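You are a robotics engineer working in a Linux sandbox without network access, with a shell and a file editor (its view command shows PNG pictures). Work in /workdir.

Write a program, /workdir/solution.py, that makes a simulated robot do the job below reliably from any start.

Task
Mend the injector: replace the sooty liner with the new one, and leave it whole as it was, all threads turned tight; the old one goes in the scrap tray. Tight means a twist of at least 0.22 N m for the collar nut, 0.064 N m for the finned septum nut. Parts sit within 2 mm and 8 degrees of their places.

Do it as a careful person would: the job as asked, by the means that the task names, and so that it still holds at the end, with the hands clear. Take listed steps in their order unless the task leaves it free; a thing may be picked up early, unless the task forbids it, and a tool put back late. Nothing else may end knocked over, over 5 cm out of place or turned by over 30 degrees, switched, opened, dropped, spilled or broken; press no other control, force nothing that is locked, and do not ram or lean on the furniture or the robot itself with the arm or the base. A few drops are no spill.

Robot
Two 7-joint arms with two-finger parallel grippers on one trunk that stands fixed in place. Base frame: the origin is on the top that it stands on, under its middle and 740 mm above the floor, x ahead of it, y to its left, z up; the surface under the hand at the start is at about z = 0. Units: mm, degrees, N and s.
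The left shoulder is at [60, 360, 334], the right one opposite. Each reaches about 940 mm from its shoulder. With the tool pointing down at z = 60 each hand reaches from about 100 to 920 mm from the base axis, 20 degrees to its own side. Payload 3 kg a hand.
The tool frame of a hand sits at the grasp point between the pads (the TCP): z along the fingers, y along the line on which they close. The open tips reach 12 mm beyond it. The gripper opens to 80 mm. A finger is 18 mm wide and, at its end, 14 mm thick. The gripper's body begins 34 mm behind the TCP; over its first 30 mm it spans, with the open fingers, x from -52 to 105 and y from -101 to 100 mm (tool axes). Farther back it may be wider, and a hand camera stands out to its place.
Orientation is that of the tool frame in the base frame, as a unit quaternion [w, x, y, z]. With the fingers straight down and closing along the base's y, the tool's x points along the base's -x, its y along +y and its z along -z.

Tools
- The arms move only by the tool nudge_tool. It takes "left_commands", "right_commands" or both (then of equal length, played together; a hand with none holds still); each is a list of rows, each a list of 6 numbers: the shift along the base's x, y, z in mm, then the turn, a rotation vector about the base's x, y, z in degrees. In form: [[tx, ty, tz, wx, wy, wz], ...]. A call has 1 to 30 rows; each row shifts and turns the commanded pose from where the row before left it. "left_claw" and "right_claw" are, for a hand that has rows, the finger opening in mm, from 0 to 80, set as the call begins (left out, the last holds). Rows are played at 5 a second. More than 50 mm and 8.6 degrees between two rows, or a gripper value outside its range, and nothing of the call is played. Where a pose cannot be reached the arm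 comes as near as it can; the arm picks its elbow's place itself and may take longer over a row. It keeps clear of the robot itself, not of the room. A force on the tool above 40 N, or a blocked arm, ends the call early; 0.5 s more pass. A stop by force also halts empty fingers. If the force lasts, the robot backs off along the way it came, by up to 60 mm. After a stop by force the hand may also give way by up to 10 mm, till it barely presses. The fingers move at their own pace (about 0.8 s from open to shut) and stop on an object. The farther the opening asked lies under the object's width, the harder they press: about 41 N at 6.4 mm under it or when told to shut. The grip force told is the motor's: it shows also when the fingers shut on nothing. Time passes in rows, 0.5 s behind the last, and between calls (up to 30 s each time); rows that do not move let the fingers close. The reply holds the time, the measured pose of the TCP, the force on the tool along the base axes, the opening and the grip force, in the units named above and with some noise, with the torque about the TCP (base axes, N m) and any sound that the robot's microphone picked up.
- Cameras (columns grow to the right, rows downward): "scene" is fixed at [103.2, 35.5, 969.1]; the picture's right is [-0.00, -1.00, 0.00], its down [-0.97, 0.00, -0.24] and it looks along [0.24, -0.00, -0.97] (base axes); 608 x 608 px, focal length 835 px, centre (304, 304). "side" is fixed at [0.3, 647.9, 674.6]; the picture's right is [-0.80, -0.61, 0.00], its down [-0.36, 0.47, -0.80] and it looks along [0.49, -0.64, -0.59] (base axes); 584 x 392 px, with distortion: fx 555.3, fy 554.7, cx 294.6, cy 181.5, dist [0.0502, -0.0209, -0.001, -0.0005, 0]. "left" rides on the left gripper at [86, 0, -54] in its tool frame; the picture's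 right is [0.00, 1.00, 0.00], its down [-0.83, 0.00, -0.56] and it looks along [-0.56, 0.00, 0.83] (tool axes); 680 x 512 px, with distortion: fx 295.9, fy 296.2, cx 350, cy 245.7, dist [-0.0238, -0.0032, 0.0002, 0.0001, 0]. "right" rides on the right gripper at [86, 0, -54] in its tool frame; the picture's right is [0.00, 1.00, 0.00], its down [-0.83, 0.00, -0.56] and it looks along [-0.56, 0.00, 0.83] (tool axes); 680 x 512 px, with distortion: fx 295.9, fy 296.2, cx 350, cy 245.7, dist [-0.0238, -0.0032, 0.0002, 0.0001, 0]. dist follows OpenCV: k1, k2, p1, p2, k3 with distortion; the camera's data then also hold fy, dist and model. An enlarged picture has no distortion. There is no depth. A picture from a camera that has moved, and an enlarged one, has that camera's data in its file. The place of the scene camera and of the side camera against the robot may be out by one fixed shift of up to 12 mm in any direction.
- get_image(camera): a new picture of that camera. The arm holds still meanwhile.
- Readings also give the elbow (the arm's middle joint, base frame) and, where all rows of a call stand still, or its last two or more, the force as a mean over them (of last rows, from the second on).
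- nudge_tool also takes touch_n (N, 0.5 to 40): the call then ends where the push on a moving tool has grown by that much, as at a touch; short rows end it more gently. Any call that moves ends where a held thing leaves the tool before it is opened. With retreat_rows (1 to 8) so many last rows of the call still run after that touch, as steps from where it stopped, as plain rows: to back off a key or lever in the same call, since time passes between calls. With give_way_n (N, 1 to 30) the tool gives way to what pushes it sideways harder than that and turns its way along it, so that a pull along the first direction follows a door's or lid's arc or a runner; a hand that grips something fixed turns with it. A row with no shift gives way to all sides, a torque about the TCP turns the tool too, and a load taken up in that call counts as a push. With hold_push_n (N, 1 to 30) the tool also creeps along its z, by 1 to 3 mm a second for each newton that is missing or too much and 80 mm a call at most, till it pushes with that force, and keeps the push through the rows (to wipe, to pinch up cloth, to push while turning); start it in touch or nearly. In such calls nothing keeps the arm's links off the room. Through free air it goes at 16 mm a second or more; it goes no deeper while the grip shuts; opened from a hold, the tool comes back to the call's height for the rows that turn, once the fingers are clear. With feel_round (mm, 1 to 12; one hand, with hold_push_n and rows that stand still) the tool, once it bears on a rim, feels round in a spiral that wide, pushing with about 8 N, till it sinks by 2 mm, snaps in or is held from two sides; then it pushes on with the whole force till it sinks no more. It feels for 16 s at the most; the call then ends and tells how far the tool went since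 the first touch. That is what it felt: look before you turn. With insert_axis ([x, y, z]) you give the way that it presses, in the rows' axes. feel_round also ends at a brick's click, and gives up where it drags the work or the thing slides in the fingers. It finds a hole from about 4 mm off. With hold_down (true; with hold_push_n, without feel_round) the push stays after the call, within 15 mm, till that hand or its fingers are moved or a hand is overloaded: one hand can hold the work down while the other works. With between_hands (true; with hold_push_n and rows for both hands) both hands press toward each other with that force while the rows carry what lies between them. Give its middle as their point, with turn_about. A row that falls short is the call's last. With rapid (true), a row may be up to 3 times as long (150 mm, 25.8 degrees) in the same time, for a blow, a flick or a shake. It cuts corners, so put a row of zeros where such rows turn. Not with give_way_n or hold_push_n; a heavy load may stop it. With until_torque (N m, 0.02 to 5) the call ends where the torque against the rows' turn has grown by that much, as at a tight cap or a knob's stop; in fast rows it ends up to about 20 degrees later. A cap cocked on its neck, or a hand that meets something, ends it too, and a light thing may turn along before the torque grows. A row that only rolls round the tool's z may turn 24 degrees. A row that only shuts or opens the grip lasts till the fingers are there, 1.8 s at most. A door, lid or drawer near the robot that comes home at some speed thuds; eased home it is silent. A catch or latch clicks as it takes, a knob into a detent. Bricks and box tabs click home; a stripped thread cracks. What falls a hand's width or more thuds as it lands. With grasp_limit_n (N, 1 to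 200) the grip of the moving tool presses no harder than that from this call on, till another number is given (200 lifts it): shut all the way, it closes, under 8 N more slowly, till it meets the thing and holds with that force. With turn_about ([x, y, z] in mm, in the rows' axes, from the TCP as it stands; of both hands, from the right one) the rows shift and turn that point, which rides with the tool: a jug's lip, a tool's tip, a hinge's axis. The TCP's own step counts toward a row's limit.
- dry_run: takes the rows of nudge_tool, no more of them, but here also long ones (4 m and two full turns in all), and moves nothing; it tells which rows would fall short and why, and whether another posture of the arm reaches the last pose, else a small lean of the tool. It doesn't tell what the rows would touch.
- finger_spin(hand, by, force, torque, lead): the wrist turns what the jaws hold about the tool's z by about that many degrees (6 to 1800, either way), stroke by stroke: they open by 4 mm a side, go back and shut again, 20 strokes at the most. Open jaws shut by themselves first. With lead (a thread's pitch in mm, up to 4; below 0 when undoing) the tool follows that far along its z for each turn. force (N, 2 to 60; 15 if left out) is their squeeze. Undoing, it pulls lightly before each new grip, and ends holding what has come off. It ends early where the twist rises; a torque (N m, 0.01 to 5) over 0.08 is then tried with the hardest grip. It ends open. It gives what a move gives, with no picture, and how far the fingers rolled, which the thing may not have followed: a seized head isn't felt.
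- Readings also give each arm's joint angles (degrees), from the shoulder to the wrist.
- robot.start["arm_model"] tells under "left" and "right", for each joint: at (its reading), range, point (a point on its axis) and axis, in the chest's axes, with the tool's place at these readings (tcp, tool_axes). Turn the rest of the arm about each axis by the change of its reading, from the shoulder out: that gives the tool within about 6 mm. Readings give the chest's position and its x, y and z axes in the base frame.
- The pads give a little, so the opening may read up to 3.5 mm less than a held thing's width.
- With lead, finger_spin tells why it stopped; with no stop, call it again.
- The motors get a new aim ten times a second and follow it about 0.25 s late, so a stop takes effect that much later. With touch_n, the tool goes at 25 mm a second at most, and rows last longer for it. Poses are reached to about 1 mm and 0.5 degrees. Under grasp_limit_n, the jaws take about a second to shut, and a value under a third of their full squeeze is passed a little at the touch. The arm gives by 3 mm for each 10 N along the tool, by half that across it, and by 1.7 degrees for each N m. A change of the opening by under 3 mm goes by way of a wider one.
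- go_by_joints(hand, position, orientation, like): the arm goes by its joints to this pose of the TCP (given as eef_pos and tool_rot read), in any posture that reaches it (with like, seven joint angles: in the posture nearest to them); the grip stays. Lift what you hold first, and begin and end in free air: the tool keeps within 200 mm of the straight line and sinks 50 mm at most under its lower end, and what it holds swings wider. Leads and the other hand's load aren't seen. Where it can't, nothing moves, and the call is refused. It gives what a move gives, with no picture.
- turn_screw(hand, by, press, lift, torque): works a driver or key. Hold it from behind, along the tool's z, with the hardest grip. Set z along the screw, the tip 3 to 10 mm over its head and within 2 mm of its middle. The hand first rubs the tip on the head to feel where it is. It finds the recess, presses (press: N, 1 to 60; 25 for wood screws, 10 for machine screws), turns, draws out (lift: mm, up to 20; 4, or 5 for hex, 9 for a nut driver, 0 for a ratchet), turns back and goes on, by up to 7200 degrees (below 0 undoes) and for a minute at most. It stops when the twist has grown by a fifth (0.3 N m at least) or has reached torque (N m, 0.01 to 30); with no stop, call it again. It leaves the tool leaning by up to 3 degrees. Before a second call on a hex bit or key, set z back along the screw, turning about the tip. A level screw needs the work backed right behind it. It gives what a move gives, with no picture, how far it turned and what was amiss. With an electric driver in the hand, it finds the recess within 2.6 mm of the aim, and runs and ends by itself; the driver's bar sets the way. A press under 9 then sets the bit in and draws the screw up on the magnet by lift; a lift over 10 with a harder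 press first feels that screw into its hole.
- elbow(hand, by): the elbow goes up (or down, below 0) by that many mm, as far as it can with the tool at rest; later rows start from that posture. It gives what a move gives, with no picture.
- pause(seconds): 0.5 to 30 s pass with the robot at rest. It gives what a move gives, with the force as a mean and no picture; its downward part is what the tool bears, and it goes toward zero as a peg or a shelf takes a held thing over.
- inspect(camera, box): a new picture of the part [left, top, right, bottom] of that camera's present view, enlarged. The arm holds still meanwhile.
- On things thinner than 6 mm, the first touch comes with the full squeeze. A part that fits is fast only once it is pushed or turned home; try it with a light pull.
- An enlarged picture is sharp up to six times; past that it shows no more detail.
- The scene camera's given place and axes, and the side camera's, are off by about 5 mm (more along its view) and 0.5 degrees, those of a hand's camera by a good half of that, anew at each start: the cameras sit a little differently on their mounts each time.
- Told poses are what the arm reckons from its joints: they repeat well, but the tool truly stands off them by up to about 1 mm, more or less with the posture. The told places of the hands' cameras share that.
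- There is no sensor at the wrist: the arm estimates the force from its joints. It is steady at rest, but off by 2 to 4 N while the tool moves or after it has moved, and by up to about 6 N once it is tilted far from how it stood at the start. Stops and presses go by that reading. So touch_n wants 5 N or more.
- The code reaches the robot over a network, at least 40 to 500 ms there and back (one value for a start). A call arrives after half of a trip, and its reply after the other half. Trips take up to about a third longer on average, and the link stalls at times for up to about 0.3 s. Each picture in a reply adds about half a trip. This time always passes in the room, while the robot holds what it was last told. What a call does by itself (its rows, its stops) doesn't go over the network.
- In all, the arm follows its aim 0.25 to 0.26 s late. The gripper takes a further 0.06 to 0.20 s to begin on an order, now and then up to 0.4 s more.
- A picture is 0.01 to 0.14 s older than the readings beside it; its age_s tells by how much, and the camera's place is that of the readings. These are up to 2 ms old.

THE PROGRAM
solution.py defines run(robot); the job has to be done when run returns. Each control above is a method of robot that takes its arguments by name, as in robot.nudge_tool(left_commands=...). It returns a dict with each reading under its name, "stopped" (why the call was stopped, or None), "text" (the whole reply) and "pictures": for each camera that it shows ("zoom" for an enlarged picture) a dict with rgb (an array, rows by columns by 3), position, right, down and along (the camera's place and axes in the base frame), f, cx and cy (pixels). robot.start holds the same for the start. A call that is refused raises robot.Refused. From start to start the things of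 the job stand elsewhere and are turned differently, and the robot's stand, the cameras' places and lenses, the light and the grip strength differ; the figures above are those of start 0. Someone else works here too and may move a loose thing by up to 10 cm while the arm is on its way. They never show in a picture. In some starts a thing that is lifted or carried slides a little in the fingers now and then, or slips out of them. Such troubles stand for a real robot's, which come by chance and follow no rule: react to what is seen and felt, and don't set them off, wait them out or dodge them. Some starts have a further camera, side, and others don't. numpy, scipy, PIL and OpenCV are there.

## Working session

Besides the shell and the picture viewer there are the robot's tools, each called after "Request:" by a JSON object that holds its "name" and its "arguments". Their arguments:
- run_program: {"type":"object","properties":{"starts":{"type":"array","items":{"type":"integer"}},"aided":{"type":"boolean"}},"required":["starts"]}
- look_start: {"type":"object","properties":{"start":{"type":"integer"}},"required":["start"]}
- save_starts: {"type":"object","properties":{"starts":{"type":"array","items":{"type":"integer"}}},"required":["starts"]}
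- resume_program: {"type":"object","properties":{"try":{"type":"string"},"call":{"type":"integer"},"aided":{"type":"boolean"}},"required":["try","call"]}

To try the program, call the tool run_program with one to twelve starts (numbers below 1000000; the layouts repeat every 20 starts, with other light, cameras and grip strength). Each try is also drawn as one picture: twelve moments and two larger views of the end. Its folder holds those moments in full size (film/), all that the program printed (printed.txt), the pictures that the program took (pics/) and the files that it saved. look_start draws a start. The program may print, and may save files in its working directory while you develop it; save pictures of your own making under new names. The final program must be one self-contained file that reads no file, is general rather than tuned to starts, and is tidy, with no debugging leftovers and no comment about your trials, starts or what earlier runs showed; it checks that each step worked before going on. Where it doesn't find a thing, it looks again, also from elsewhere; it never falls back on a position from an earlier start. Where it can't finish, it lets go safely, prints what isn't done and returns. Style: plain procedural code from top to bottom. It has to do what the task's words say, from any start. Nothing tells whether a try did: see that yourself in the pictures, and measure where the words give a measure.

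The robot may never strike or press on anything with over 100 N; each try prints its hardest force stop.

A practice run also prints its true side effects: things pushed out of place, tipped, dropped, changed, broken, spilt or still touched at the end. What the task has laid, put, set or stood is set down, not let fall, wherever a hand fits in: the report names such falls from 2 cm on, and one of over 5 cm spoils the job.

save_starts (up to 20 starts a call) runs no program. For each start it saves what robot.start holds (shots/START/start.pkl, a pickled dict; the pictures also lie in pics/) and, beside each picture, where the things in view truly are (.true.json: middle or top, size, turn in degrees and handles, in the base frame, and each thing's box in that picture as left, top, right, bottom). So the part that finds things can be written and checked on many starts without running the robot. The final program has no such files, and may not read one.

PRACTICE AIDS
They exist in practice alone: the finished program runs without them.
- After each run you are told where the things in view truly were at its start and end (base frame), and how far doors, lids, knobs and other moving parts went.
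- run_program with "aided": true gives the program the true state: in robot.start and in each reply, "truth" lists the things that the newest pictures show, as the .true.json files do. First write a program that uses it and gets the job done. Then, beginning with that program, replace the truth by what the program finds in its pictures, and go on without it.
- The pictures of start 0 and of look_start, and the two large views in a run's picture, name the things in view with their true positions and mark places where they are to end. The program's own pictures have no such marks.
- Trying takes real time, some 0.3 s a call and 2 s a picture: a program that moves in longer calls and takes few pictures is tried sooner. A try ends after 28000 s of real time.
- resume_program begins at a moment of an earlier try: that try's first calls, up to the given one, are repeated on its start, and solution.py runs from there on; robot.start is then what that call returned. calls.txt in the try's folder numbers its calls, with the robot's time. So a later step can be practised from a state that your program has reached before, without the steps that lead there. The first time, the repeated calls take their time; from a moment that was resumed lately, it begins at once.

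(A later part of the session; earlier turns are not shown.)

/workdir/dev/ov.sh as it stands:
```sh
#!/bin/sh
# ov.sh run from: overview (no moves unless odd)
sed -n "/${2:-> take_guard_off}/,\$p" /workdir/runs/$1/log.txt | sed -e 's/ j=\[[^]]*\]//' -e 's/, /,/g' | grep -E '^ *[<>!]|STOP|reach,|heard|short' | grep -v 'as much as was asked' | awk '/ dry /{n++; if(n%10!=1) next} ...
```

Request:
{"name": "run_program", "arguments": {"starts": [580,581,582,583,584,585,587,588,589,592,593,596], "aided": true}}

```text
start 580: the program ran to its end; ended at 543 s after 483 calls; force stops 0; side effects: inlet guard is still touched; picture: runs/051_start580/film.png
truly, at the start (base frame, mm): injector base middle [385.0, 111.0, 42.0], turned -110.0 degrees; liner middle [348.0, 290.0, 47.0], turned -90.0 degrees; injector head middle [385.0, 111.0, 102.0], turned -110.0 degrees; collar nut middle [385.0, 111.0, 83.0], turned -110.0 degrees; finned septum nut middle [385.0, 111.0, 123.0], turned -110.0 degrees; heat guard middle [385.0, 111.0, 77.0], turned -110.0 degrees; scrap tray top [327.0, -129.0, 4.0], turned -74.0 degrees; green wipes box middle [630.0, 485.0, 40.0], turned -82.0 degrees; new liner stand middle [340.0, 290.0, 21.0], turned -90.0 degrees; injector leaflet middle [601.0, 98.0, 133.0], turned -83.0 degrees; purple glove carton middle [630.0, -285.0, 35.0], turned -96.0 degrees; scrap tray middle [327.0, -129.0, 11.0], turned -74.0 degrees
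truly, at the end (base frame, mm): injector base middle [384.0, 111.0, 42.0], turned -110.0 degrees; liner middle [348.0, 290.0, 47.0], turned -90.0 degrees; injector head middle [384.0, 111.0, 102.0], turned -110.0 degrees; collar nut middle [384.0, 111.0, 83.0], turned -110.0 degrees; finned septum nut middle [384.0, 111.0, 123.0], turned -110.0 degrees; heat guard middle [384.0, 111.0, 77.0], turned 4.0 degrees; scrap tray top [327.0, -129.0, 4.0], turned -74.0 degrees; injector leaflet middle [601.0, 98.0, 133.0], turned -83.0 degrees; new liner stand middle [340.0, 290.0, 21.0], turned -90.0 degrees; scrap tray middle [327.0, -129.0, 11.0], turned -74.0 degrees; green wipes box middle [630.0, 485.0, 40.0], turned -82.0 degrees
d=42 way -171
The injector is mended.

start 581: the program ran to its end; ended at 162 s after 126 calls; force stops 0; side effects: inlet guard is still touched; picture: runs/051_start581/film.png
truly, at the start (base frame, mm): injector base middle [240.0, 44.0, 42.0], turned -70.0 degrees; liner middle [332.0, 220.0, 47.0], turned -88.0 degrees; collar nut middle [240.0, 44.0, 83.0], turned -70.0 degrees; finned septum nut middle [240.0, 44.0, 123.0], turned -70.0 degrees; heat guard middle [240.0, 44.0, 77.0], turned -70.0 degrees; scrap tray top [322.0, -175.0, 4.0], turned -122.0 degrees; green wipes box middle [630.0, 435.0, 40.0], turned -82.0 degrees; injector leaflet middle [593.0, 50.0, 133.0], turned -101.0 degrees; purple glove carton middle [630.0, -335.0, 35.0], turned -96.0 degrees; new liner stand middle [324.0, 220.0, 21.0], turned -88.0 degrees
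truly, at the end (base frame, mm): injector base middle [240.0, 44.0, 42.0], turned -70.0 degrees; liner middle [332.0, 220.0, 47.0], turned -88.0 degrees; injector head middle [240.0, 44.0, 102.0], turned -70.0 degrees; collar nut middle [240.0, 44.0, 83.0], turned -70.0 degrees; finned septum nut middle [240.0, 44.0, 123.0], turned -70.0 degrees; heat guard middle [240.0, 44.0, 77.0], turned -108.0 degrees; scrap tray top [322.0, -175.0, 4.0], turned -122.0 degrees; new liner stand middle [324.0, 220.0, 21.0], turned -88.0 degrees; scrap tray middle [322.0, -175.0, 11.0], turned -122.0 degrees; injector leaflet middle [593.0, 50.0, 133.0], turned -101.0 degrees; green wipes box middle [630.0, 435.0, 40.0], turned -82.0 degrees
d=33 way 18
The injector is mended.

start 582: the program ran to its end; ended at 212 s after 131 calls; force stops 0; side effects: inlet guard is still touched; picture: runs/051_start582/film.png
truly, at the start (base frame, mm): injector base middle [276.0, 74.0, 42.0], turned -116.0 degrees; liner middle [294.0, 261.0, 47.0], turned -77.0 degrees; collar nut middle [276.0, 74.0, 83.0], turned -116.0 degrees; finned septum nut middle [276.0, 74.0, 123.0], turned -116.0 degrees; heat guard middle [276.0, 74.0, 77.0], turned -116.0 degrees; scrap tray top [266.0, -115.0, 4.0], turned -101.0 degrees; purple glove carton middle [580.0, -285.0, 35.0], turned -96.0 degrees; injector leaflet middle [571.0, 119.0, 133.0], turned -88.0 degrees; green wipes box middle [580.0, 485.0, 40.0], turned -82.0 degrees; new liner stand middle [286.0, 259.0, 21.0], turned -77.0 degrees
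truly, at the end (base frame, mm): injector base middle [276.0, 74.0, 42.0], turned -116.0 degrees; liner middle [294.0, 261.0, 47.0], turned -77.0 degrees; injector head middle [276.0, 74.0, 102.0], turned -116.0 degrees; collar nut middle [276.0, 74.0, 83.0], turned -116.0 degrees; finned septum nut middle [276.0, 74.0, 123.0], turned -116.0 degrees; heat guard middle [276.0, 74.0, 77.0], turned -72.0 degrees; scrap tray top [266.0, -115.0, 4.0], turned -101.0 degrees; new liner stand middle [286.0, 259.0, 21.0], turned -77.0 degrees; scrap tray middle [266.0, -115.0, 11.0], turned -101.0 degrees; injector leaflet middle [571.0, 119.0, 133.0], turned -88.0 degrees; green wipes box middle [580.0, 485.0, 40.0], turned -82.0 degrees
d=29 way 64
The injector is mended.

start 583: the program ran to its end; ended at 101 s after 89 calls; force stops 0; side effects: none; picture: runs/051_start583/film.png
truly, at the start (base frame, mm): injector base middle [334.0, 61.0, 42.0], turned -94.0 degrees; liner middle [229.0, 225.0, 47.0], turned -90.0 degrees; finned septum nut middle [334.0, 61.0, 123.0], turned -94.0 degrees; heat guard middle [334.0, 61.0, 77.0], turned -94.0 degrees; scrap tray top [239.0, -138.0, 4.0], turned -121.0 degrees; green wipes box middle [530.0, 435.0, 40.0], turned -82.0 degrees; purple glove carton middle [530.0, -335.0, 35.0], turned -96.0 degrees; injector leaflet middle [520.0, 3.0, 133.0], turned -86.0 degrees
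truly, at the end (base frame, mm): injector base middle [334.0, 61.0, 42.0], turned -94.0 degrees; liner middle [229.0, 225.0, 47.0], turned -90.0 degrees; injector head middle [334.0, 61.0, 102.0], turned -94.0 degrees; collar nut middle [334.0, 61.0, 83.0], turned -94.0 degrees; finned septum nut middle [334.0, 61.0, 123.0], turned -94.0 degrees; heat guard middle [223.0, 62.0, 26.0], turned -58.0 degrees; scrap tray top [239.0, -138.0, 4.0], turned -121.0 degrees; new liner stand middle [221.0, 224.0, 21.0], turned -90.0 degrees; scrap tray middle [239.0, -138.0, 11.0], turned -121.0 degrees; injector leaflet middle [520.0, 3.0, 133.0], turned -86.0 degrees; green wipes box middle [530.0, 435.0, 40.0], turned -82.0 degrees; centrifuge stop key middle [402.0, 854.0, 166.0], slid to -0.0 (shut 0.0, open 2.0)
truly, parts that move: centrifuge stop key slides from 0 (shut) to 2 (open) mm: -0 at the start, -0 to -0 on the way, -0 at the end
d=21 way 57
Stopped: the hand can't reach the place it needs. Not done: off, on.

start 584: the program ran to its end; ended at 1333 s after 3178 calls; force stops 0; side effects: none; picture: runs/051_start584/film.png
truly, at the start (base frame, mm): injector base middle [350.0, -13.0, 42.0], turned -65.0 degrees; liner middle [288.0, 182.0, 47.0], turned -89.0 degrees; collar nut middle [350.0, -13.0, 83.0], turned -65.0 degrees; finned septum nut middle [350.0, -13.0, 123.0], turned -65.0 degrees; heat guard middle [350.0, -13.0, 77.0], turned -65.0 degrees; scrap tray top [269.0, -203.0, 4.0], turned -96.0 degrees; injector leaflet middle [569.0, 13.0, 133.0], turned -93.0 degrees; green wipes box middle [580.0, 385.0, 40.0], turned -82.0 degrees; purple glove carton middle [580.0, -385.0, 35.0], turned -96.0 degrees;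 scrap tray middle [269.0, -203.0, 11.0], turned -96.0 degrees; new liner stand middle [280.0, 182.0, 21.0], turned -89.0 degrees
truly, at the end (base frame, mm): injector base middle [350.0, -13.0, 42.0], turned -65.0 degrees; liner middle [288.0, 182.0, 47.0], turned -89.0 degrees; injector head middle [350.0, -13.0, 102.0], turned -65.0 degrees; collar nut middle [350.0, -13.0, 83.0], turned -65.0 degrees; finned septum nut middle [350.0, -13.0, 123.0], turned -65.0 degrees; heat guard middle [417.0, 31.0, 33.0], turned -40.0 degrees; scrap tray top [269.0, -203.0, 4.0], turned -96.0 degrees; purple glove carton middle [580.0, -385.0, 35.0], turned -96.0 degrees; green wipes box middle [580.0, 385.0, 40.0], turned -82.0 degrees
d=36 way 50
Stopped: the guard doesn't come off. Not done: off, on.

start 585: the program ran to its end; ended at 215 s after 177 calls; force stops 0; side effects: inlet guard on the floor; picture: runs/051_start585/film.png
truly, at the start (base frame, mm): injector base middle [332.0, -74.0, 42.0], turned -49.0 degrees; liner middle [339.0, 118.0, 47.0], turned -74.0 degrees; collar nut middle [332.0, -74.0, 83.0], turned -49.0 degrees; finned septum nut middle [332.0, -74.0, 123.0], turned -49.0 degrees; heat guard middle [332.0, -74.0, 77.0], turned -49.0 degrees; scrap tray top [348.0, -262.0, 4.0], turned -103.0 degrees; injector leaflet middle [604.0, -18.0, 133.0], turned -86.0 degrees; purple glove carton middle [630.0, -435.0, 35.0], turned -96.0 degrees; green wipes box middle [630.0, 335.0, 40.0], turned -82.0 degrees
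truly, at the end (base frame, mm): injector base middle [332.0, -74.0, 42.0], turned -49.0 degrees; liner middle [339.0, 118.0, 47.0], turned -74.0 degrees; injector head middle [332.0, -74.0, 102.0], turned -49.0 degrees; collar nut middle [332.0, -74.0, 83.0], turned -49.0 degrees; finned septum nut middle [332.0, -74.0, 123.0], turned -49.0 degrees; heat guard middle [-1802.0, 1450.0, -715.0], turned 173.0 degrees; scrap tray top [348.0, -262.0, 4.0], turned -103.0 degrees; new liner stand middle [331.0, 116.0, 21.0], turned -74.0 degrees; injector leaflet middle [604.0, -18.0, 133.0], turned -86.0 degrees
d=20 way 33
Stopped: the guard doesn't come off. Not done: off, on.

start 587: the program ran to its end; ended at 213 s after 174 calls; force stops 0; side effects: inlet guard is still touched; picture: runs/051_start587/film.png
truly, at the start (base frame, mm): injector base middle [327.0, 116.0, 42.0], turned -118.0 degrees; liner middle [304.0, 278.0, 47.0], turned -88.0 degrees; collar nut middle [327.0, 116.0, 83.0], turned -118.0 degrees; finned septum nut middle [327.0, 116.0, 123.0], turned -118.0 degrees; heat guard middle [327.0, 116.0, 77.0], turned -118.0 degrees; scrap tray top [287.0, -90.0, 4.0], turned -80.0 degrees; green wipes box middle [580.0, 485.0, 40.0], turned -82.0 degrees; injector leaflet middle [555.0, 99.0, 133.0], turned -95.0 degrees; purple glove carton middle [580.0, -285.0, 35.0], turned -96.0 degrees; new liner stand middle [296.0, 278.0, 21.0], turned -88.0 degrees; scrap tray middle [287.0, -90.0, 11.0], turned -80.0 degrees
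truly, at the end (base frame, mm): injector base middle [327.0, 116.0, 42.0], turned -118.0 degrees; liner middle [304.0, 278.0, 47.0], turned -88.0 degrees; injector head middle [327.0, 116.0, 102.0], turned -118.0 degrees; collar nut middle [327.0, 116.0, 83.0], turned -118.0 degrees; finned septum nut middle [327.0, 116.0, 123.0], turned -118.0 degrees; heat guard middle [327.0, 116.0, 77.0], turned -178.0 degrees; scrap tray top [287.0, -90.0, 4.0], turned -80.0 degrees; new liner stand middle [296.0, 278.0, 21.0], turned -88.0 degrees; injector leaflet middle [555.0, 99.0, 133.0], turned -95.0 degrees; scrap tray middle [287.0, -90.0, 11.0], turned -80.0 degrees; green wipes box middle [580.0, 485.0, 40.0], turned -82.0 degrees
d=42 way 51
The injector is mended.

start 588: the program ran to its end; ended at 194 s after 165 calls; force stops 0; side effects: inlet guard is still touched; picture: runs/051_start588/film.png
truly, at the start (base frame, mm): injector base middle [284.0, 65.0, 42.0], turned -150.0 degrees; liner middle [353.0, 262.0, 47.0], turned -63.0 degrees; collar nut middle [284.0, 65.0, 83.0], turned -150.0 degrees; finned septum nut middle [284.0, 65.0, 123.0], turned -150.0 degrees; heat guard middle [284.0, 65.0, 77.0], turned -150.0 degrees; scrap tray top [345.0, -124.0, 4.0], turned -109.0 degrees; purple glove carton middle [630.0, -285.0, 35.0], turned -96.0 degrees; injector leaflet middle [621.0, 173.0, 133.0], turned -90.0 degrees; green wipes box middle [630.0, 485.0, 40.0], turned -82.0 degrees; scrap tray middle [345.0, -124.0, 11.0], turned -109.0 degrees; new liner stand middle [346.0, 259.0, 21.0], turned -63.0 degrees
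truly, at the end (base frame, mm): injector base middle [284.0, 65.0, 42.0], turned -150.0 degrees; liner middle [353.0, 262.0, 47.0], turned -63.0 degrees; injector head middle [284.0, 65.0, 102.0], turned -150.0 degrees; collar nut middle [284.0, 65.0, 83.0], turned -150.0 degrees; finned septum nut middle [284.0, 65.0, 123.0], turned -150.0 degrees; heat guard middle [284.0, 65.0, 77.0], turned 141.0 degrees; scrap tray top [345.0, -124.0, 4.0], turned -109.0 degrees; scrap tray middle [345.0, -124.0, 11.0], turned -109.0 degrees; new liner stand middle [346.0, 259.0, 21.0], turned -63.0 degrees; injector leaflet middle [621.0, 173.0, 133.0], turned -90.0 degrees; green wipes box middle [630.0, 485.0, 40.0], turned -82.0 degrees
d=8 way 30
The injector is mended.

start 589: the program ran to its end; ended at 101 s after 83 calls; force stops 0; side effects: inlet guard is still touched; picture: runs/051_start589/film.png
truly, at the start (base frame, mm): injector base middle [320.0, 96.0, 42.0], turned -111.0 degrees; liner middle [335.0, 274.0, 47.0], turned -93.0 degrees; collar nut middle [320.0, 96.0, 83.0], turned -111.0 degrees; finned septum nut middle [320.0, 96.0, 123.0], turned -111.0 degrees; heat guard middle [320.0, 96.0, 77.0], turned -111.0 degrees; scrap tray top [342.0, -89.0, 4.0], turned -88.0 degrees; green wipes box middle [630.0, 485.0, 40.0], turned -82.0 degrees; purple glove carton middle [630.0, -285.0, 35.0], turned -96.0 degrees; injector leaflet middle [591.0, 158.0, 133.0], turned -93.0 degrees; new liner stand middle [327.0, 275.0, 21.0], turned -93.0 degrees; scrap tray middle [342.0, -89.0, 11.0], turned -88.0 degrees
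truly, at the end (base frame, mm): injector base middle [320.0, 96.0, 42.0], turned -111.0 degrees; liner middle [335.0, 274.0, 47.0], turned -93.0 degrees; injector head middle [320.0, 96.0, 102.0], turned -111.0 degrees; collar nut middle [320.0, 96.0, 83.0], turned -111.0 degrees; finned septum nut middle [320.0, 96.0, 123.0], turned -111.0 degrees; heat guard middle [320.0, 96.0, 77.0], turned -120.0 degrees; scrap tray top [342.0, -89.0, 4.0], turned -88.0 degrees; new liner stand middle [327.0, 275.0, 21.0], turned -93.0 degrees; scrap tray middle [342.0, -89.0, 11.0], turned -88.0 degrees; injector leaflet middle [591.0, 158.0, 133.0], turned -93.0 degrees; green wipes box middle [630.0, 485.0, 40.0], turned -82.0 degrees
d=35 way 60
The injector is mended.

start 592: the program ran to its end; ended at 230 s after 198 calls; force stops 0; side effects: inlet guard is still touched; picture: runs/051_start592/film.png
truly, at the start (base frame, mm): injector base middle [341.0, -44.0, 42.0], turned -97.0 degrees; liner middle [301.0, 110.0, 47.0], turned -89.0 degrees; collar nut middle [341.0, -44.0, 83.0], turned -97.0 degrees; finned septum nut middle [341.0, -44.0, 123.0], turned -97.0 degrees; heat guard middle [341.0, -44.0, 77.0], turned -97.0 degrees; scrap tray top [305.0, -269.0, 4.0], turned -81.0 degrees; purple glove carton middle [580.0, -435.0, 35.0], turned -96.0 degrees; green wipes box middle [580.0, 335.0, 40.0], turned -82.0 degrees; injector leaflet middle [570.0, -112.0, 133.0], turned -93.0 degrees; scrap tray middle [305.0, -269.0, 11.0], turned -81.0 degrees; new liner stand middle [293.0, 110.0, 21.0], turned -89.0 degrees
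truly, at the end (base frame, mm): injector base middle [341.0, -44.0, 42.0], turned -97.0 degrees; liner middle [301.0, 110.0, 47.0], turned -89.0 degrees; injector head middle [341.0, -44.0, 102.0], turned -97.0 degrees; collar nut middle [341.0, -44.0, 83.0], turned -97.0 degrees; finned septum nut middle [341.0, -44.0, 123.0], turned -97.0 degrees; heat guard middle [341.0, -44.0, 77.0], turned 22.0 degrees; scrap tray top [305.0, -269.0, 4.0], turned -81.0 degrees; new liner stand middle [293.0, 110.0, 21.0], turned -89.0 degrees; injector leaflet middle [570.0, -112.0, 133.0], turned -93.0 degrees; scrap tray middle [305.0, -269.0, 11.0], turned -81.0 degrees; green wipes box middle [580.0, 335.0, 40.0], turned -82.0 degrees
d=37 way 168
The injector is mended.

start 593: the program ran to its end; ended at 433 s after 281 calls; force stops 0; side effects: inlet guard is still touched; picture: runs/051_start593/film.png
truly, at the start (base frame, mm): injector base middle [206.0, -20.0, 42.0], turned -105.0 degrees; liner middle [248.0, 140.0, 47.0], turned -90.0 degrees; collar nut middle [206.0, -20.0, 83.0], turned -105.0 degrees; finned septum nut middle [206.0, -20.0, 123.0], turned -105.0 degrees; heat guard middle [206.0, -20.0, 77.0], turned -105.0 degrees; scrap tray top [249.0, -274.0, 4.0], turned -104.0 degrees; injector leaflet middle [493.0, -63.0, 133.0], turned -88.0 degrees; purple glove carton middle [530.0, -435.0, 35.0], turned -96.0 degrees; green wipes box middle [530.0, 335.0, 40.0], turned -82.0 degrees; scrap tray middle [249.0, -274.0, 11.0], turned -104.0 degrees; new liner stand middle [240.0, 140.0, 21.0], turned -90.0 degrees
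truly, at the end (base frame, mm): injector base middle [206.0, -20.0, 42.0], turned -105.0 degrees; liner middle [248.0, 140.0, 47.0], turned -90.0 degrees; injector head middle [206.0, -20.0, 102.0], turned -105.0 degrees; collar nut middle [206.0, -20.0, 83.0], turned -105.0 degrees; finned septum nut middle [206.0, -20.0, 123.0], turned -105.0 degrees; heat guard middle [206.0, -20.0, 77.0], turned 24.0 degrees; scrap tray top [249.0, -274.0, 4.0], turned -104.0 degrees; new liner stand middle [240.0, 140.0, 21.0], turned -90.0 degrees; injector leaflet middle [493.0, -63.0, 133.0], turned -88.0 degrees; scrap tray middle [249.0, -274.0, 11.0], turned -104.0 degrees; green wipes box middle [530.0, 335.0, 40.0], turned -82.0 degrees
d=26 way -20
The injector is mended.

start 596: the program ran to its end; ended at 328 s after 273 calls; force stops 0; side effects: inlet guard is still touched; picture: runs/051_start596/film.png
truly, at the start (base frame, mm): injector base middle [181.0, 70.0, 42.0], turned -95.0 degrees; liner middle [148.0, 222.0, 47.0], turned -103.0 degrees; collar nut middle [181.0, 70.0, 83.0], turned -95.0 degrees; finned septum nut middle [181.0, 70.0, 123.0], turned -95.0 degrees; heat guard middle [181.0, 70.0, 77.0], turned -95.0 degrees; scrap tray top [127.0, -110.0, 4.0], turned -88.0 degrees; green wipes box middle [430.0, 435.0, 40.0], turned -82.0 degrees; injector leaflet middle [405.0, 26.0, 133.0], turned -94.0 degrees; purple glove carton middle [430.0, -335.0, 35.0], turned -96.0 degrees
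truly, at the end (base frame, mm): injector base middle [181.0, 70.0, 42.0], turned -95.0 degrees; liner middle [148.0, 222.0, 47.0], turned -103.0 degrees; injector head middle [181.0, 70.0, 102.0], turned -95.0 degrees; collar nut middle [181.0, 70.0, 83.0], turned -95.0 degrees; finned septum nut middle [181.0, 70.0, 123.0], turned -95.0 degrees; heat guard middle [181.0, 70.0, 77.0], turned 1.0 degrees; scrap tray top [126.0, -109.0, 4.0], turned -88.0 degrees; new liner stand middle [140.0, 224.0, 21.0], turned -103.0 degrees; scrap tray middle [126.0, -109.0, 11.0], turned -88.0 degrees; injector leaflet middle [405.0, 26.0, 133.0], turned -94.0 degrees; green wipes box middle [430.0, 435.0, 40.0], turned -82.0 degrees
d=15 way 56
The injector is mended.
```

```bash
cd /workdir && ls && ls runs | tail -30 && N=150 dev/ov.sh 051_start583 | tail -70
```

```text
__pycache__
dev
pics
runs
shots
solution.py
src
src_v1
src_v2
src_v3
src_v4
src_v5
start0
047_start570
047_start575
047_start577
047_start579
048_start700
048_start701
048_start702
048_start703
048_start704
048_start705
048_start706
048_start707
048_start708
048_start709
048_start710
048_start711
049_start621
050_start709
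051_start580
051_start581
051_start582
051_start583
051_start584
051_start585
051_start587
051_start588
051_start589
051_start592
051_start593
051_start596
 < guard_shows view [333.28,59.82] = False
 > fetch guard 207
  > recover_guard
   < find_plate view guard [300.0,0.0] 600 = ([364.0,244.0],74.00)
   > stand_guard_up [364.0,244.0]
    < find_opening view upturned guard [364.0,244.0] 74 90 = None
    < find_opening view upturned guard [364.0,244.0] 88 90 = None
    < find_opening view guard [364.0,244.0] 74 90 = None
    < find_opening view guard [364.0,244.0] 88 90 = None
    < find_plate view guard [364.0,244.0] 100 = ([364.0,242.0],71.00)
    > examine_guard [364.0,242.0]
     < find_plate view guard [364.0,242.0] 35 = ([360.0,238.0],72.00)
     < find_plate view guard [364.0,242.0] 35 = ([364.0,238.0],71.00)
     < find_plate view guard [364.0,242.0] 35 = ([364.0,243.0],71.00)
    < examine_guard = [362.46,238.98,24.66,251.93,0.26]
    > right_guard [362.46,238.98,24.66,251.93,0.26] False
     > transfer guard (((([355.33,217.12],28.77,251.93,39.74)),50,(([222.0,60.0],65,0,-35),([220.39,66.0],65,30,-35),([216.0,70.39],65,60,-35),([210.0,72.0],65,90,-35)),7
      < best_grip (([355.33,217.12],28.77,251.93,39.74)) arr 3 50 = None
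      < best_grip (([355.33,217.12],28.77,431.93,-9.74)) arr 3 50 = None
      < best_grip (([355.33,217.12],28.77,431.93,-19.74)) arr 3 50 = None
      < best_grip (([355.33,217.12],28.77,251.93,29.74)) arr 3 50 = None
     > transfer guard (((([355.33,217.12],28.77,251.93,39.74)),50,(([222.0,60.0],65,0,-35),([220.39,66.0],65,30,-35),([216.0,70.39],65,60,-35),([210.0,72.0],65,90,-35)),7
      < best_grip (([355.33,217.12],28.77,251.93,39.74)) arr 0 50 = None
      < best_grip (([355.33,217.12],28.77,431.93,-9.74)) arr 0 50 = None
      < best_grip (([355.33,217.12],28.77,431.93,-19.74)) arr 0 50 = None
      < best_grip (([355.33,217.12],28.77,251.93,29.74)) arr 0 50 = None
     < best_grip (([222.0,60.0],65,0,-35),([220.39,66.0],65,30,-35),([216.0,70.39],65,60,-35),([210.0,72.0],65,90,-35)) arr 0 = ([220.39,66.0],65,30,-35)
     < best_grip (([233.0,60.0],29.00,0.00,40.00),([229.92,71.5],29.00,30.00,40.00),([221.5,79.92],29.00,60.00,40.00),([210.0,83.0],29.00,90.00,40.00)) arr 2 50 = ([190.0
     < best_grip (([233.0,60.0],29.00,0.00,40.00),([229.92,71.5],29.00,30.00,40.00),([221.5,79.92],29.00,60.00,40.00),([210.0,83.0],29.00,90.00,40.00)) arr 2 50 = None
     < best_grip (([233.0,60.0],29.00,0.00,40.00),([229.92,71.5],29.00,30.00,40.00),([221.5,79.92],29.00,60.00,40.00),([210.0,83.0],29.00,90.00,40.00)) arr 2 50 = None
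     < best_grip (([222.0,60.0],65,180,65),([220.39,66.0],65,210,65),([216.0,70.39],65,240,65),([210.0,72.0],65,270,65)) arr 0 = ([220.39,66.0],65,210,65)
     < best_grip (([233.0,60.0],29.00,180.00,-10.00),([229.92,71.5],29.00,210.00,-10.00),([221.5,79.92],29.00,240.00,-10.00),([210.0,83.0],29.00,270.00,-10.00)) arr 2 50 
     < best_grip (([210.0,83.0],29.00,270.00,-10.00),([198.5,79.92],29.00,300.00,-10.00),([190.08,71.5],29.00,330.00,-10.00),([187.0,60.0],29.00,360.00,-10.00)) arr 2 50 
     < best_grip (([210.0,83.0],29.00,270.00,-10.00),([198.5,79.92],29.00,300.00,-10.00),([198.5,40.08],29.00,420.00,-10.00),([210.0,37.0],29.00,450.00,-10.00)) arr 2 50 
     < best_grip (([222.0,60.0],65,180,55),([220.39,66.0],65,210,55),([216.0,70.39],65,240,55),([210.0,72.0],65,270,55)) arr 0 = ([220.39,66.0],65,210,55)
     < best_grip (([233.0,60.0],29.00,180.00,-20.00),([229.92,71.5],29.00,210.00,-20.00),([221.5,79.92],29.00,240.00,-20.00),([210.0,83.0],29.00,270.00,-20.00)) arr 2 50 
     < best_grip (([233.0,60.0],29.00,180.00,-20.00),([229.92,71.5],29.00,210.00,-20.00),([221.5,79.92],29.00,240.00,-20.00),([210.0,83.0],29.00,270.00,-20.00)) arr 2 50 
     < best_grip (([210.0,83.0],29.00,270.00,-20.00),([198.5,79.92],29.00,300.00,-20.00),([190.08,71.5],29.00,330.00,-20.00),([210.0,37.0],29.00,450.00,-20.00)) arr 2 50 
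     < best_grip (([222.0,60.0],65,0,-45),([220.39,66.0],65,30,-45),([216.0,70.39],65,60,-45),([210.0,72.0],65,90,-45)) arr 0 = ([220.39,66.0],65,30,-45)
     < best_grip (([233.0,60.0],29.00,0.00,30.00),([229.92,71.5],29.00,30.00,30.00),([221.5,79.92],29.00,60.00,30.00),([210.0,83.0],29.00,90.00,30.00)) arr 2 50 = ([190.0
     < best_grip (([233.0,60.0],29.00,0.00,30.00),([229.92,71.5],29.00,30.00,30.00),([221.5,79.92],29.00,60.00,30.00),([210.0,83.0],29.00,90.00,30.00)) arr 2 50 = ([189.9
     < best_grip (([210.0,83.0],29.00,90.00,30.00),([198.5,79.92],29.00,120.00,30.00),([190.08,71.5],29.00,150.00,30.00),([210.0,37.0],29.00,270.00,30.00)) arr 2 50 = ([1
     > transfer guard (((([362.46,238.98],28.66,251.93,-0.26)),50,(([210.0,60.0],29.00,210.00,0.00),([210.0,60.0],29.00,30.00,0.00),([210.0,60.0],29.00,180.00,0.00),([210
      < best_grip (([362.46,238.98],28.66,251.93,-0.26)) arr 0 50 = None
      < best_grip (([362.46,238.98],28.66,431.93,0.26)) arr 0 50 = None
      < best_grip (([355.33,217.12],28.77,251.93,-0.26)) arr 0 50 = None
      < best_grip (([355.33,217.12],28.77,431.93,0.26)) arr 0 50 = None
      < best_grip (([369.6,260.85],28.56,251.93,-0.26)) arr 0 50 = None
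      < best_grip (([369.6,260.85],28.56,431.93,0.26)) arr 0 50 = None
      < best_grip (([362.46,238.98],46.66,341.93,0)) arr 0 74 = ([362.46,238.98],46.66,341.93,0)
      < best_grip (([210.0,60.0],47.00,300.00,0),([210.0,60.0],47.00,120.00,0),([210.0,60.0],47.00,270.00,0),([210.0,60.0],47.00,330.00,0)) arr 0 = ([210.0,60.0],47.00,30
      > take [362.46,238.98] 46.66 341.93 74 25
      < take = True
      #77 t=79.8 r [-152.4,-178.9,-0.2,-42.2] -> p=[219.1,71.1,216.7] y=-57.4 F=[-0.7,0.1,0.5] Tz=-0.01 o=73.7 g=26.0  ["right hand out of reach,approached as far as the 
      #78 t=80.7 r [0,0,0,0]{'hand': 'right','by': 200} -> p=[218.9,70.0,215.3] y=-57.4 F=[-0.8,-0.5,0.5] Tz=-0.05 o=73.7 g=25.8  ['right hand out of reach,approached as 
      #79 t=81.5 r [-8.9,-10.0,-0.3,-2.6] -> p=[219.0,70.0,215.4] y=-57.4 F=[-0.4,-0.3,0.7] Tz=-0.13 o=73.7 g=25.3  ["right hand out of reach,approached as far as the arm
      #80 t=82.4 r [0,0,0,0]{'hand': 'right','by': -120} -> p=[218.9,69.9,215.3] y=-57.4 F=[-0.7,-0.2,0.7] Tz=-0.07 o=73.7 g=25.4  ['right hand out of reach,approached as
      #81 t=83.2 r [-8.9,-9.9,-0.3,-2.6] -> p=[218.9,69.9,215.3] y=-57.4 F=[-0.8,-0.2,0.7] Tz=-0.07 o=73.7 g=25.7  ["right hand out of reach,approached as far as the arm 
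     ! transfer RuntimeError("the hand can't reach the place it needs")
    ! right_guard RuntimeError("the hand can't reach the place it needs")
   ! stand_guard_up RuntimeError("the hand can't reach the place it needs")
  ! recover_guard RuntimeError("the hand can't reach the place it needs")
 ! fetch RuntimeError("the hand can't reach the place it needs")
! take_guard_off RuntimeError("the hand can't reach the place it needs")
> let_go
 #85 t=97.4 r [0.0,0.0,213.1,0.0] -> p=[218.4,70.0,217.4] y=-57.5 F=[-0.3,0.2,-0.1] Tz=-0.07 o=80.0 g=0.1  ["right hand out of reach,approached as far as the arm can: row
 #86 t=98.3 r [0,0,0,0]{'hand': 'right','by': 200} -> p=[218.4,70.0,217.5] y=-57.5 F=[-0.8,0.4,-0.1] Tz=-0.02 o=80.0 g=0.0  ['right hand out of reach,approached as far as
 #87 t=99.1 r [0.7,-0.4,42.5,0.1] -> p=[218.4,70.0,217.5] y=-57.5 F=[-0.8,0.4,-0.1] Tz=-0.02 o=80.0 g=0.0  ["right hand out of reach,approached as far as the arm can: row
 #88 t=100.0 r [0,0,0,0]{'hand': 'right','by': -120} -> p=[218.4,70.0,217.5] y=-57.5 F=[-1.0,0.4,0.0] Tz=0.0 o=80.0 g=0.1  ['right hand out of reach,approached as far as 
 #89 t=100.8 r [0.7,-0.4,42.5,0.1] -> p=[218.4,70.0,217.5] y=-57.5 F=[-0.9,0.5,-0.1] Tz=0.01 o=80.0 g=0.1  ["right hand out of reach,approached as far as the arm can: row
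```

```bash
cd /workdir && cat src/0_head.py src/1_motion.py
```

```text
"""Replace the sooty liner of an injector with the new one and put the injector together again.

Lengths are in mm, angles in degrees, forces in N. A place is x, y in the base frame.
The guard comes off, the collar nut is undone, and the head is lifted off with both nuts on it.
Guard and head wait on the bench while the liners are changed.
"""
import cv2
import numpy as np
from scipy import ndimage
from scipy.optimize import least_squares, minimize
from scipy.spatial.transform import Rotation

# The robot.
SHOULDERS = {"left": np.array([60.0, 360.0]), "right": np.array([60.0, -360.0])}
MAST = np.zeros(2)
FEET = [SHOULDERS["left"], SHOULDERS["right"], MAST]
RESTS = {"left": np.array([400.0, 490.0]), "right": np.array([430.0, -430.0])}
REST_HEIGHT = 420
STRAIGHT_DOWN = Rotation.from_matrix(np.diag([-1.0, 1.0, -1.0]))
FINGERTIP = 12
SHOULDER_HEIGHT = 334
WRIST = 210
# Points on the hand, in its own axes: the bar that carries the fingers, the camera's spine across it, and the wrist.
HAND_BODY = np.array([(x, y, z) for x in (-26, -9, 9, 26) for y in range(-104, 105, 13) for z in (-34, -67, -100)]
                     + [(x, y, z) for x in range(-52, 105, 13) for y in (-18, 0, 18) for z in (-40, -70, -100)]
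                     + [(x, y, z) for x in (-55, 0, 55) for y in (-55, 0, 55) for z in range(-130, -281, -30)])
CARRY_HEIGHT = 215
STILL = [0.0] * 6
TRIES = 5

# Heights on the whole injector.
NUT_TOP = 131
GUARD_TOP = 114
GUARD_FOOT = 40
HEAD_FOOT = 80
NECK_TOP = 84
LINER_TOP = 100
# The nuts: the twists (N m) at which they are tight, the collar's width, and the keys' play to either side.
COLLAR_TWIST = 0.22
SEPTUM_TWIST = 0.064
COLLAR_WIDTH = 33
KEY_PLAY = 8.5
# The liner: its size, the middle of its band below its top, and its top while in the stand.
LINER_LENGTH = 78
LINER_WIDTH = 6.3
BAND_DEPTH = 7
STAND_LINER_TOP = 86.5
STAND_TOP = 42
TRAY_FLOOR = 4
# Parts that wait on the bench: width, height of the top there, grip below the top, grip force.
PARTS = {"guard": (50, GUARD_TOP - GUARD_FOOT, 10, 25), "head": (30, NUT_TOP - HEAD_FOOT, 5, 20)}
# Rings round the guard's axis, which runs along x from its foot to its chamfered top.
GUARD_RINGS = np.array([(way, radius * np.cos(angle), radius * np.sin(angle))
                        for way, radius in ((-37, 25), (35, 25), (37, 23)) for angle in np.radians(range(0, 360, 6))])
# Grips that stand a lying guard up: the hand's heading counted from the guard's top, its tilt before and after.
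RIGHTINGS = [(0, 40, -35), (180, -10, 65), (180, -20, 55), (0, 30, -45)]
# The room asked for the hand at a stray part, beside and above other things: ample first, then less and less.
ROOMS = [(22, 3), (14, 0), (8, -3)]

# Tints relative to the mat's: red, blue, tolerance, and for some the greatest lightness.
COLOURS = {"mat": (0.0, -0.02, 0.14), "grey": (0.19, 0.14, 0.11), "black": (0.21, 0.14, 0.12, -0.3),
           "navy": (0.08, 0.31, 0.12), "yellow": (0.42, -0.85, 0.3), "green": (-0.8, -0.3, 0.68),
           "orange": (0.55, -0.5, 0.19)}
# What shows as a rectangle from above: length, width, height, colour, least score.
PLATES = {"injector": (140, 110, 6, "navy", 0.42), "stand": (110, 90, 6, "grey", 0.62),
          "tray": (130, 100, 18, "yellow", 0.5), "guard": (74, 50, 25, "black", 0.48)}
PLATE_TOPS = {"injector": 14, "stand": 10, "tray": 22}
# Dark openings: radius, rings (inner radius, outer radius, weight), least score.
OPENINGS = {"nut": (1.5, [(0, 1.1, -1), (2.5, 13, 1), (17, 21, -0.3)], 0.45),
            "bore": (3.5, [(0, 3, -1), (4.3, 6, 0.6), (8, 11, 0.4)], 0.7),
            "guard": (17.5, [(0, 15, -1), (19, 23, 0.5), (28, 34, 0.5)], 0.7),
            "upturned guard": (21.7, [(14, 20, -1), (23, 25, 0.5), (28, 34, 0.5)], 0.8)}
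# The map of the bench.
MAP_MIDDLE = np.array([300.0, 0.0])
MAP_STEP = 5
MAP_PLACES = MAP_MIDDLE + MAP_STEP * np.dstack(np.meshgrid(np.arange(-90, 91), np.arange(-90, 91)))

state = {}


# ---------------------------------------------------------------- moving

def call(control, **arguments):
    reply = getattr(state["robot"], control)(**arguments)
    if "right_eef_pos" in reply:
        state["reading"] = reply
    return reply


def reading(name):
    return state["reading"][state["hand"] + "_" + name]


def position():
    return np.array(reading("eef_pos"), float)


def attitude():
    return Rotation.from_quat(np.roll(reading("tool_rot"), -1))


def direction(angle):
    return np.array([np.cos(np.radians(angle)), np.sin(np.radians(angle))])


def angle_of(vector):
    return np.degrees(np.arctan2(vector[1], vector[0]))


def wrap(angle, period=360):
    return (angle + period / 2) % period - period / 2


def heading():
    """The way that the hand's camera faces."""
    return angle_of(attitude().apply([-1, 0, 0]))


def bearing(place):
    """The easiest heading at a place: away from the shoulder."""
    return angle_of(place - SHOULDERS[state["hand"]])


def pointing(yaw, tilt=None):
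    """Fingers down at a heading. A tilt lifts the camera's side; if none is named, that of the work in hand holds."""
    return Rotation.from_euler("ZY", [yaw, state["tilt"] if tilt is None else tilt], degrees=True) * STRAIGHT_DOWN


def winding(point, rotation):
    """The heading of a pose, counted on from the bearing there by the way that the wrist can turn."""
    middling = bearing(point[:2]) + 45
    return middling + wrap(angle_of(rotation.apply([-1, 0, 0])) - middling)


def steps_through(poses):
    """The shifts and turns that lead from the present pose through others, each a position and a rotation."""
    steps, point, rotation = [], position(), attitude()
    for next_point, next_rotation in poses:
        turn = winding(next_point, next_rotation) - winding(point, rotation)
        if abs(turn) > 150:
            steps.append(np.array([0, 0, 0, 0, 0, turn - 100 * np.sign(turn)]))
            rotation = Rotation.from_rotvec(steps[-1][3:], degrees=True) * rotation
        steps.append(np.append(next_point - point, (next_rotation * rotation.inv()).as_rotvec(degrees=True)))
        point, rotation = next_point, next_rotation
    return steps


def split(step, pace):
    count = int(max(1, np.ceil(np.linalg.norm(step[:3]) / pace), np.ceil(np.linalg.norm(step[3:]) / 8)))
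    return [step / count] * count


def in_reach(poses):
    rows = [step.tolist() for step in steps_through(poses)]
    return "fall short" not in call("dry_run", **{state["hand"] + "_commands": rows})["text"]


def play(rows, claw=None, may_jam=False, **options):
    """Play rows; returns None, or what ended them: "touch", "slip" or "reach". Raises at an unforeseen overload."""
    hand = state["hand"]
    if claw is not None:
        options[hand + "_claw"] = claw
    for first in range(0, len(rows), 30):
        options[hand + "_commands"] = [[float(value) for value in row] for row in rows[first:first + 30]]
        reply = call("nudge_tool", **options)
        stopped = reply["stopped"] or ""
        if "left the tool" in stopped:
            return "slip"
        if stopped and (may_jam or "touch_n" in options):
            return "touch"
        if stopped:
            raise RuntimeError("the arm was stopped: " + stopped)
        if "out of reach" in reply["text"]:
            return "reach"
    return None


def move(place, height, rotation=None, pace=35, **options):
    """Go straight to a pose; where the arm falls short, try again with the elbow elsewhere."""
    target = (np.append(place, height), attitude() if rotation is None else rotation)
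    for elbow_lift in (0, 200, -120):
        if elbow_lift:
            call("elbow", hand=state["hand"], by=elbow_lift)
        outcome = play([row for step in steps_through([target]) for row in split(step, pace)], **options)
        if outcome != "reach":
            break
    return outcome


def rise(height, pace=25):
    return move(position()[:2], height, pace=pace)


def travel(place, height, yaw, claw=None):
    """Go through free air: up first, down last. False if the held thing slipped out on the way."""
    legs = [(place, height)]
    if position()[2] < height - 10:
        legs.insert(0, (position()[:2], height))
    elif position()[2] > height + 10 and np.linalg.norm(position()[:2] - place) > 40:
        legs.insert(0, (place, position()[2]))
    for index, (leg_place, leg_height) in enumerate(legs):
        rising = index == 0 and leg_height > position()[2] + 10
        if move(leg_place, leg_height, None if rising and len(legs) > 1 else pointing(yaw), claw=claw) == "slip":
            return False
    if np.linalg.norm(position() - np.append(place, height)) > 12:
        raise RuntimeError("the hand can't reach the place it needs")
    return True


def lower(place, heights, yaw, touch=6):
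    """Feel down through the heights, steering back onto the place each time; returns what ended it early."""
    for height in heights:
        outcome = move(place, height, pointing(yaw), pace=5, touch_n=touch)
        if outcome:
            return outcome
    return None


def roll(angle, first_rows=(), **options):
    """Turn the hand about the upright, anticlockwise from above."""
    count = int(np.ceil(abs(angle) / 23)) or 1
    return play(list(first_rows) + [[0, 0, 0, 0, 0, angle / count]] * count, **options)


def grip(force):
    play([STILL], claw=0, grasp_limit_n=force)


def release(opening):
    play([STILL], claw=opening)


def holding(width):
    return width - 3.5 < reading("opening") < width + 2 and reading("gripper_force") > 1.5


def rest(hand):
    """Send a hand up and out of the way."""
    worker, state["hand"] = state["hand"], hand
    rise(REST_HEIGHT if position()[2] > 250 else 250, 45)
    rotation = pointing(bearing(RESTS[hand]), 0)
    if move(RESTS[hand], REST_HEIGHT, rotation, pace=45) == "reach":
        call("go_by_joints", hand=hand, position=np.append(RESTS[hand], REST_HEIGHT).tolist(),
             orientation=np.roll(rotation.as_quat(), 1).tolist(), like=state["robot"].start[hand + "_joint angles"])
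    state["hand"] = worker
```

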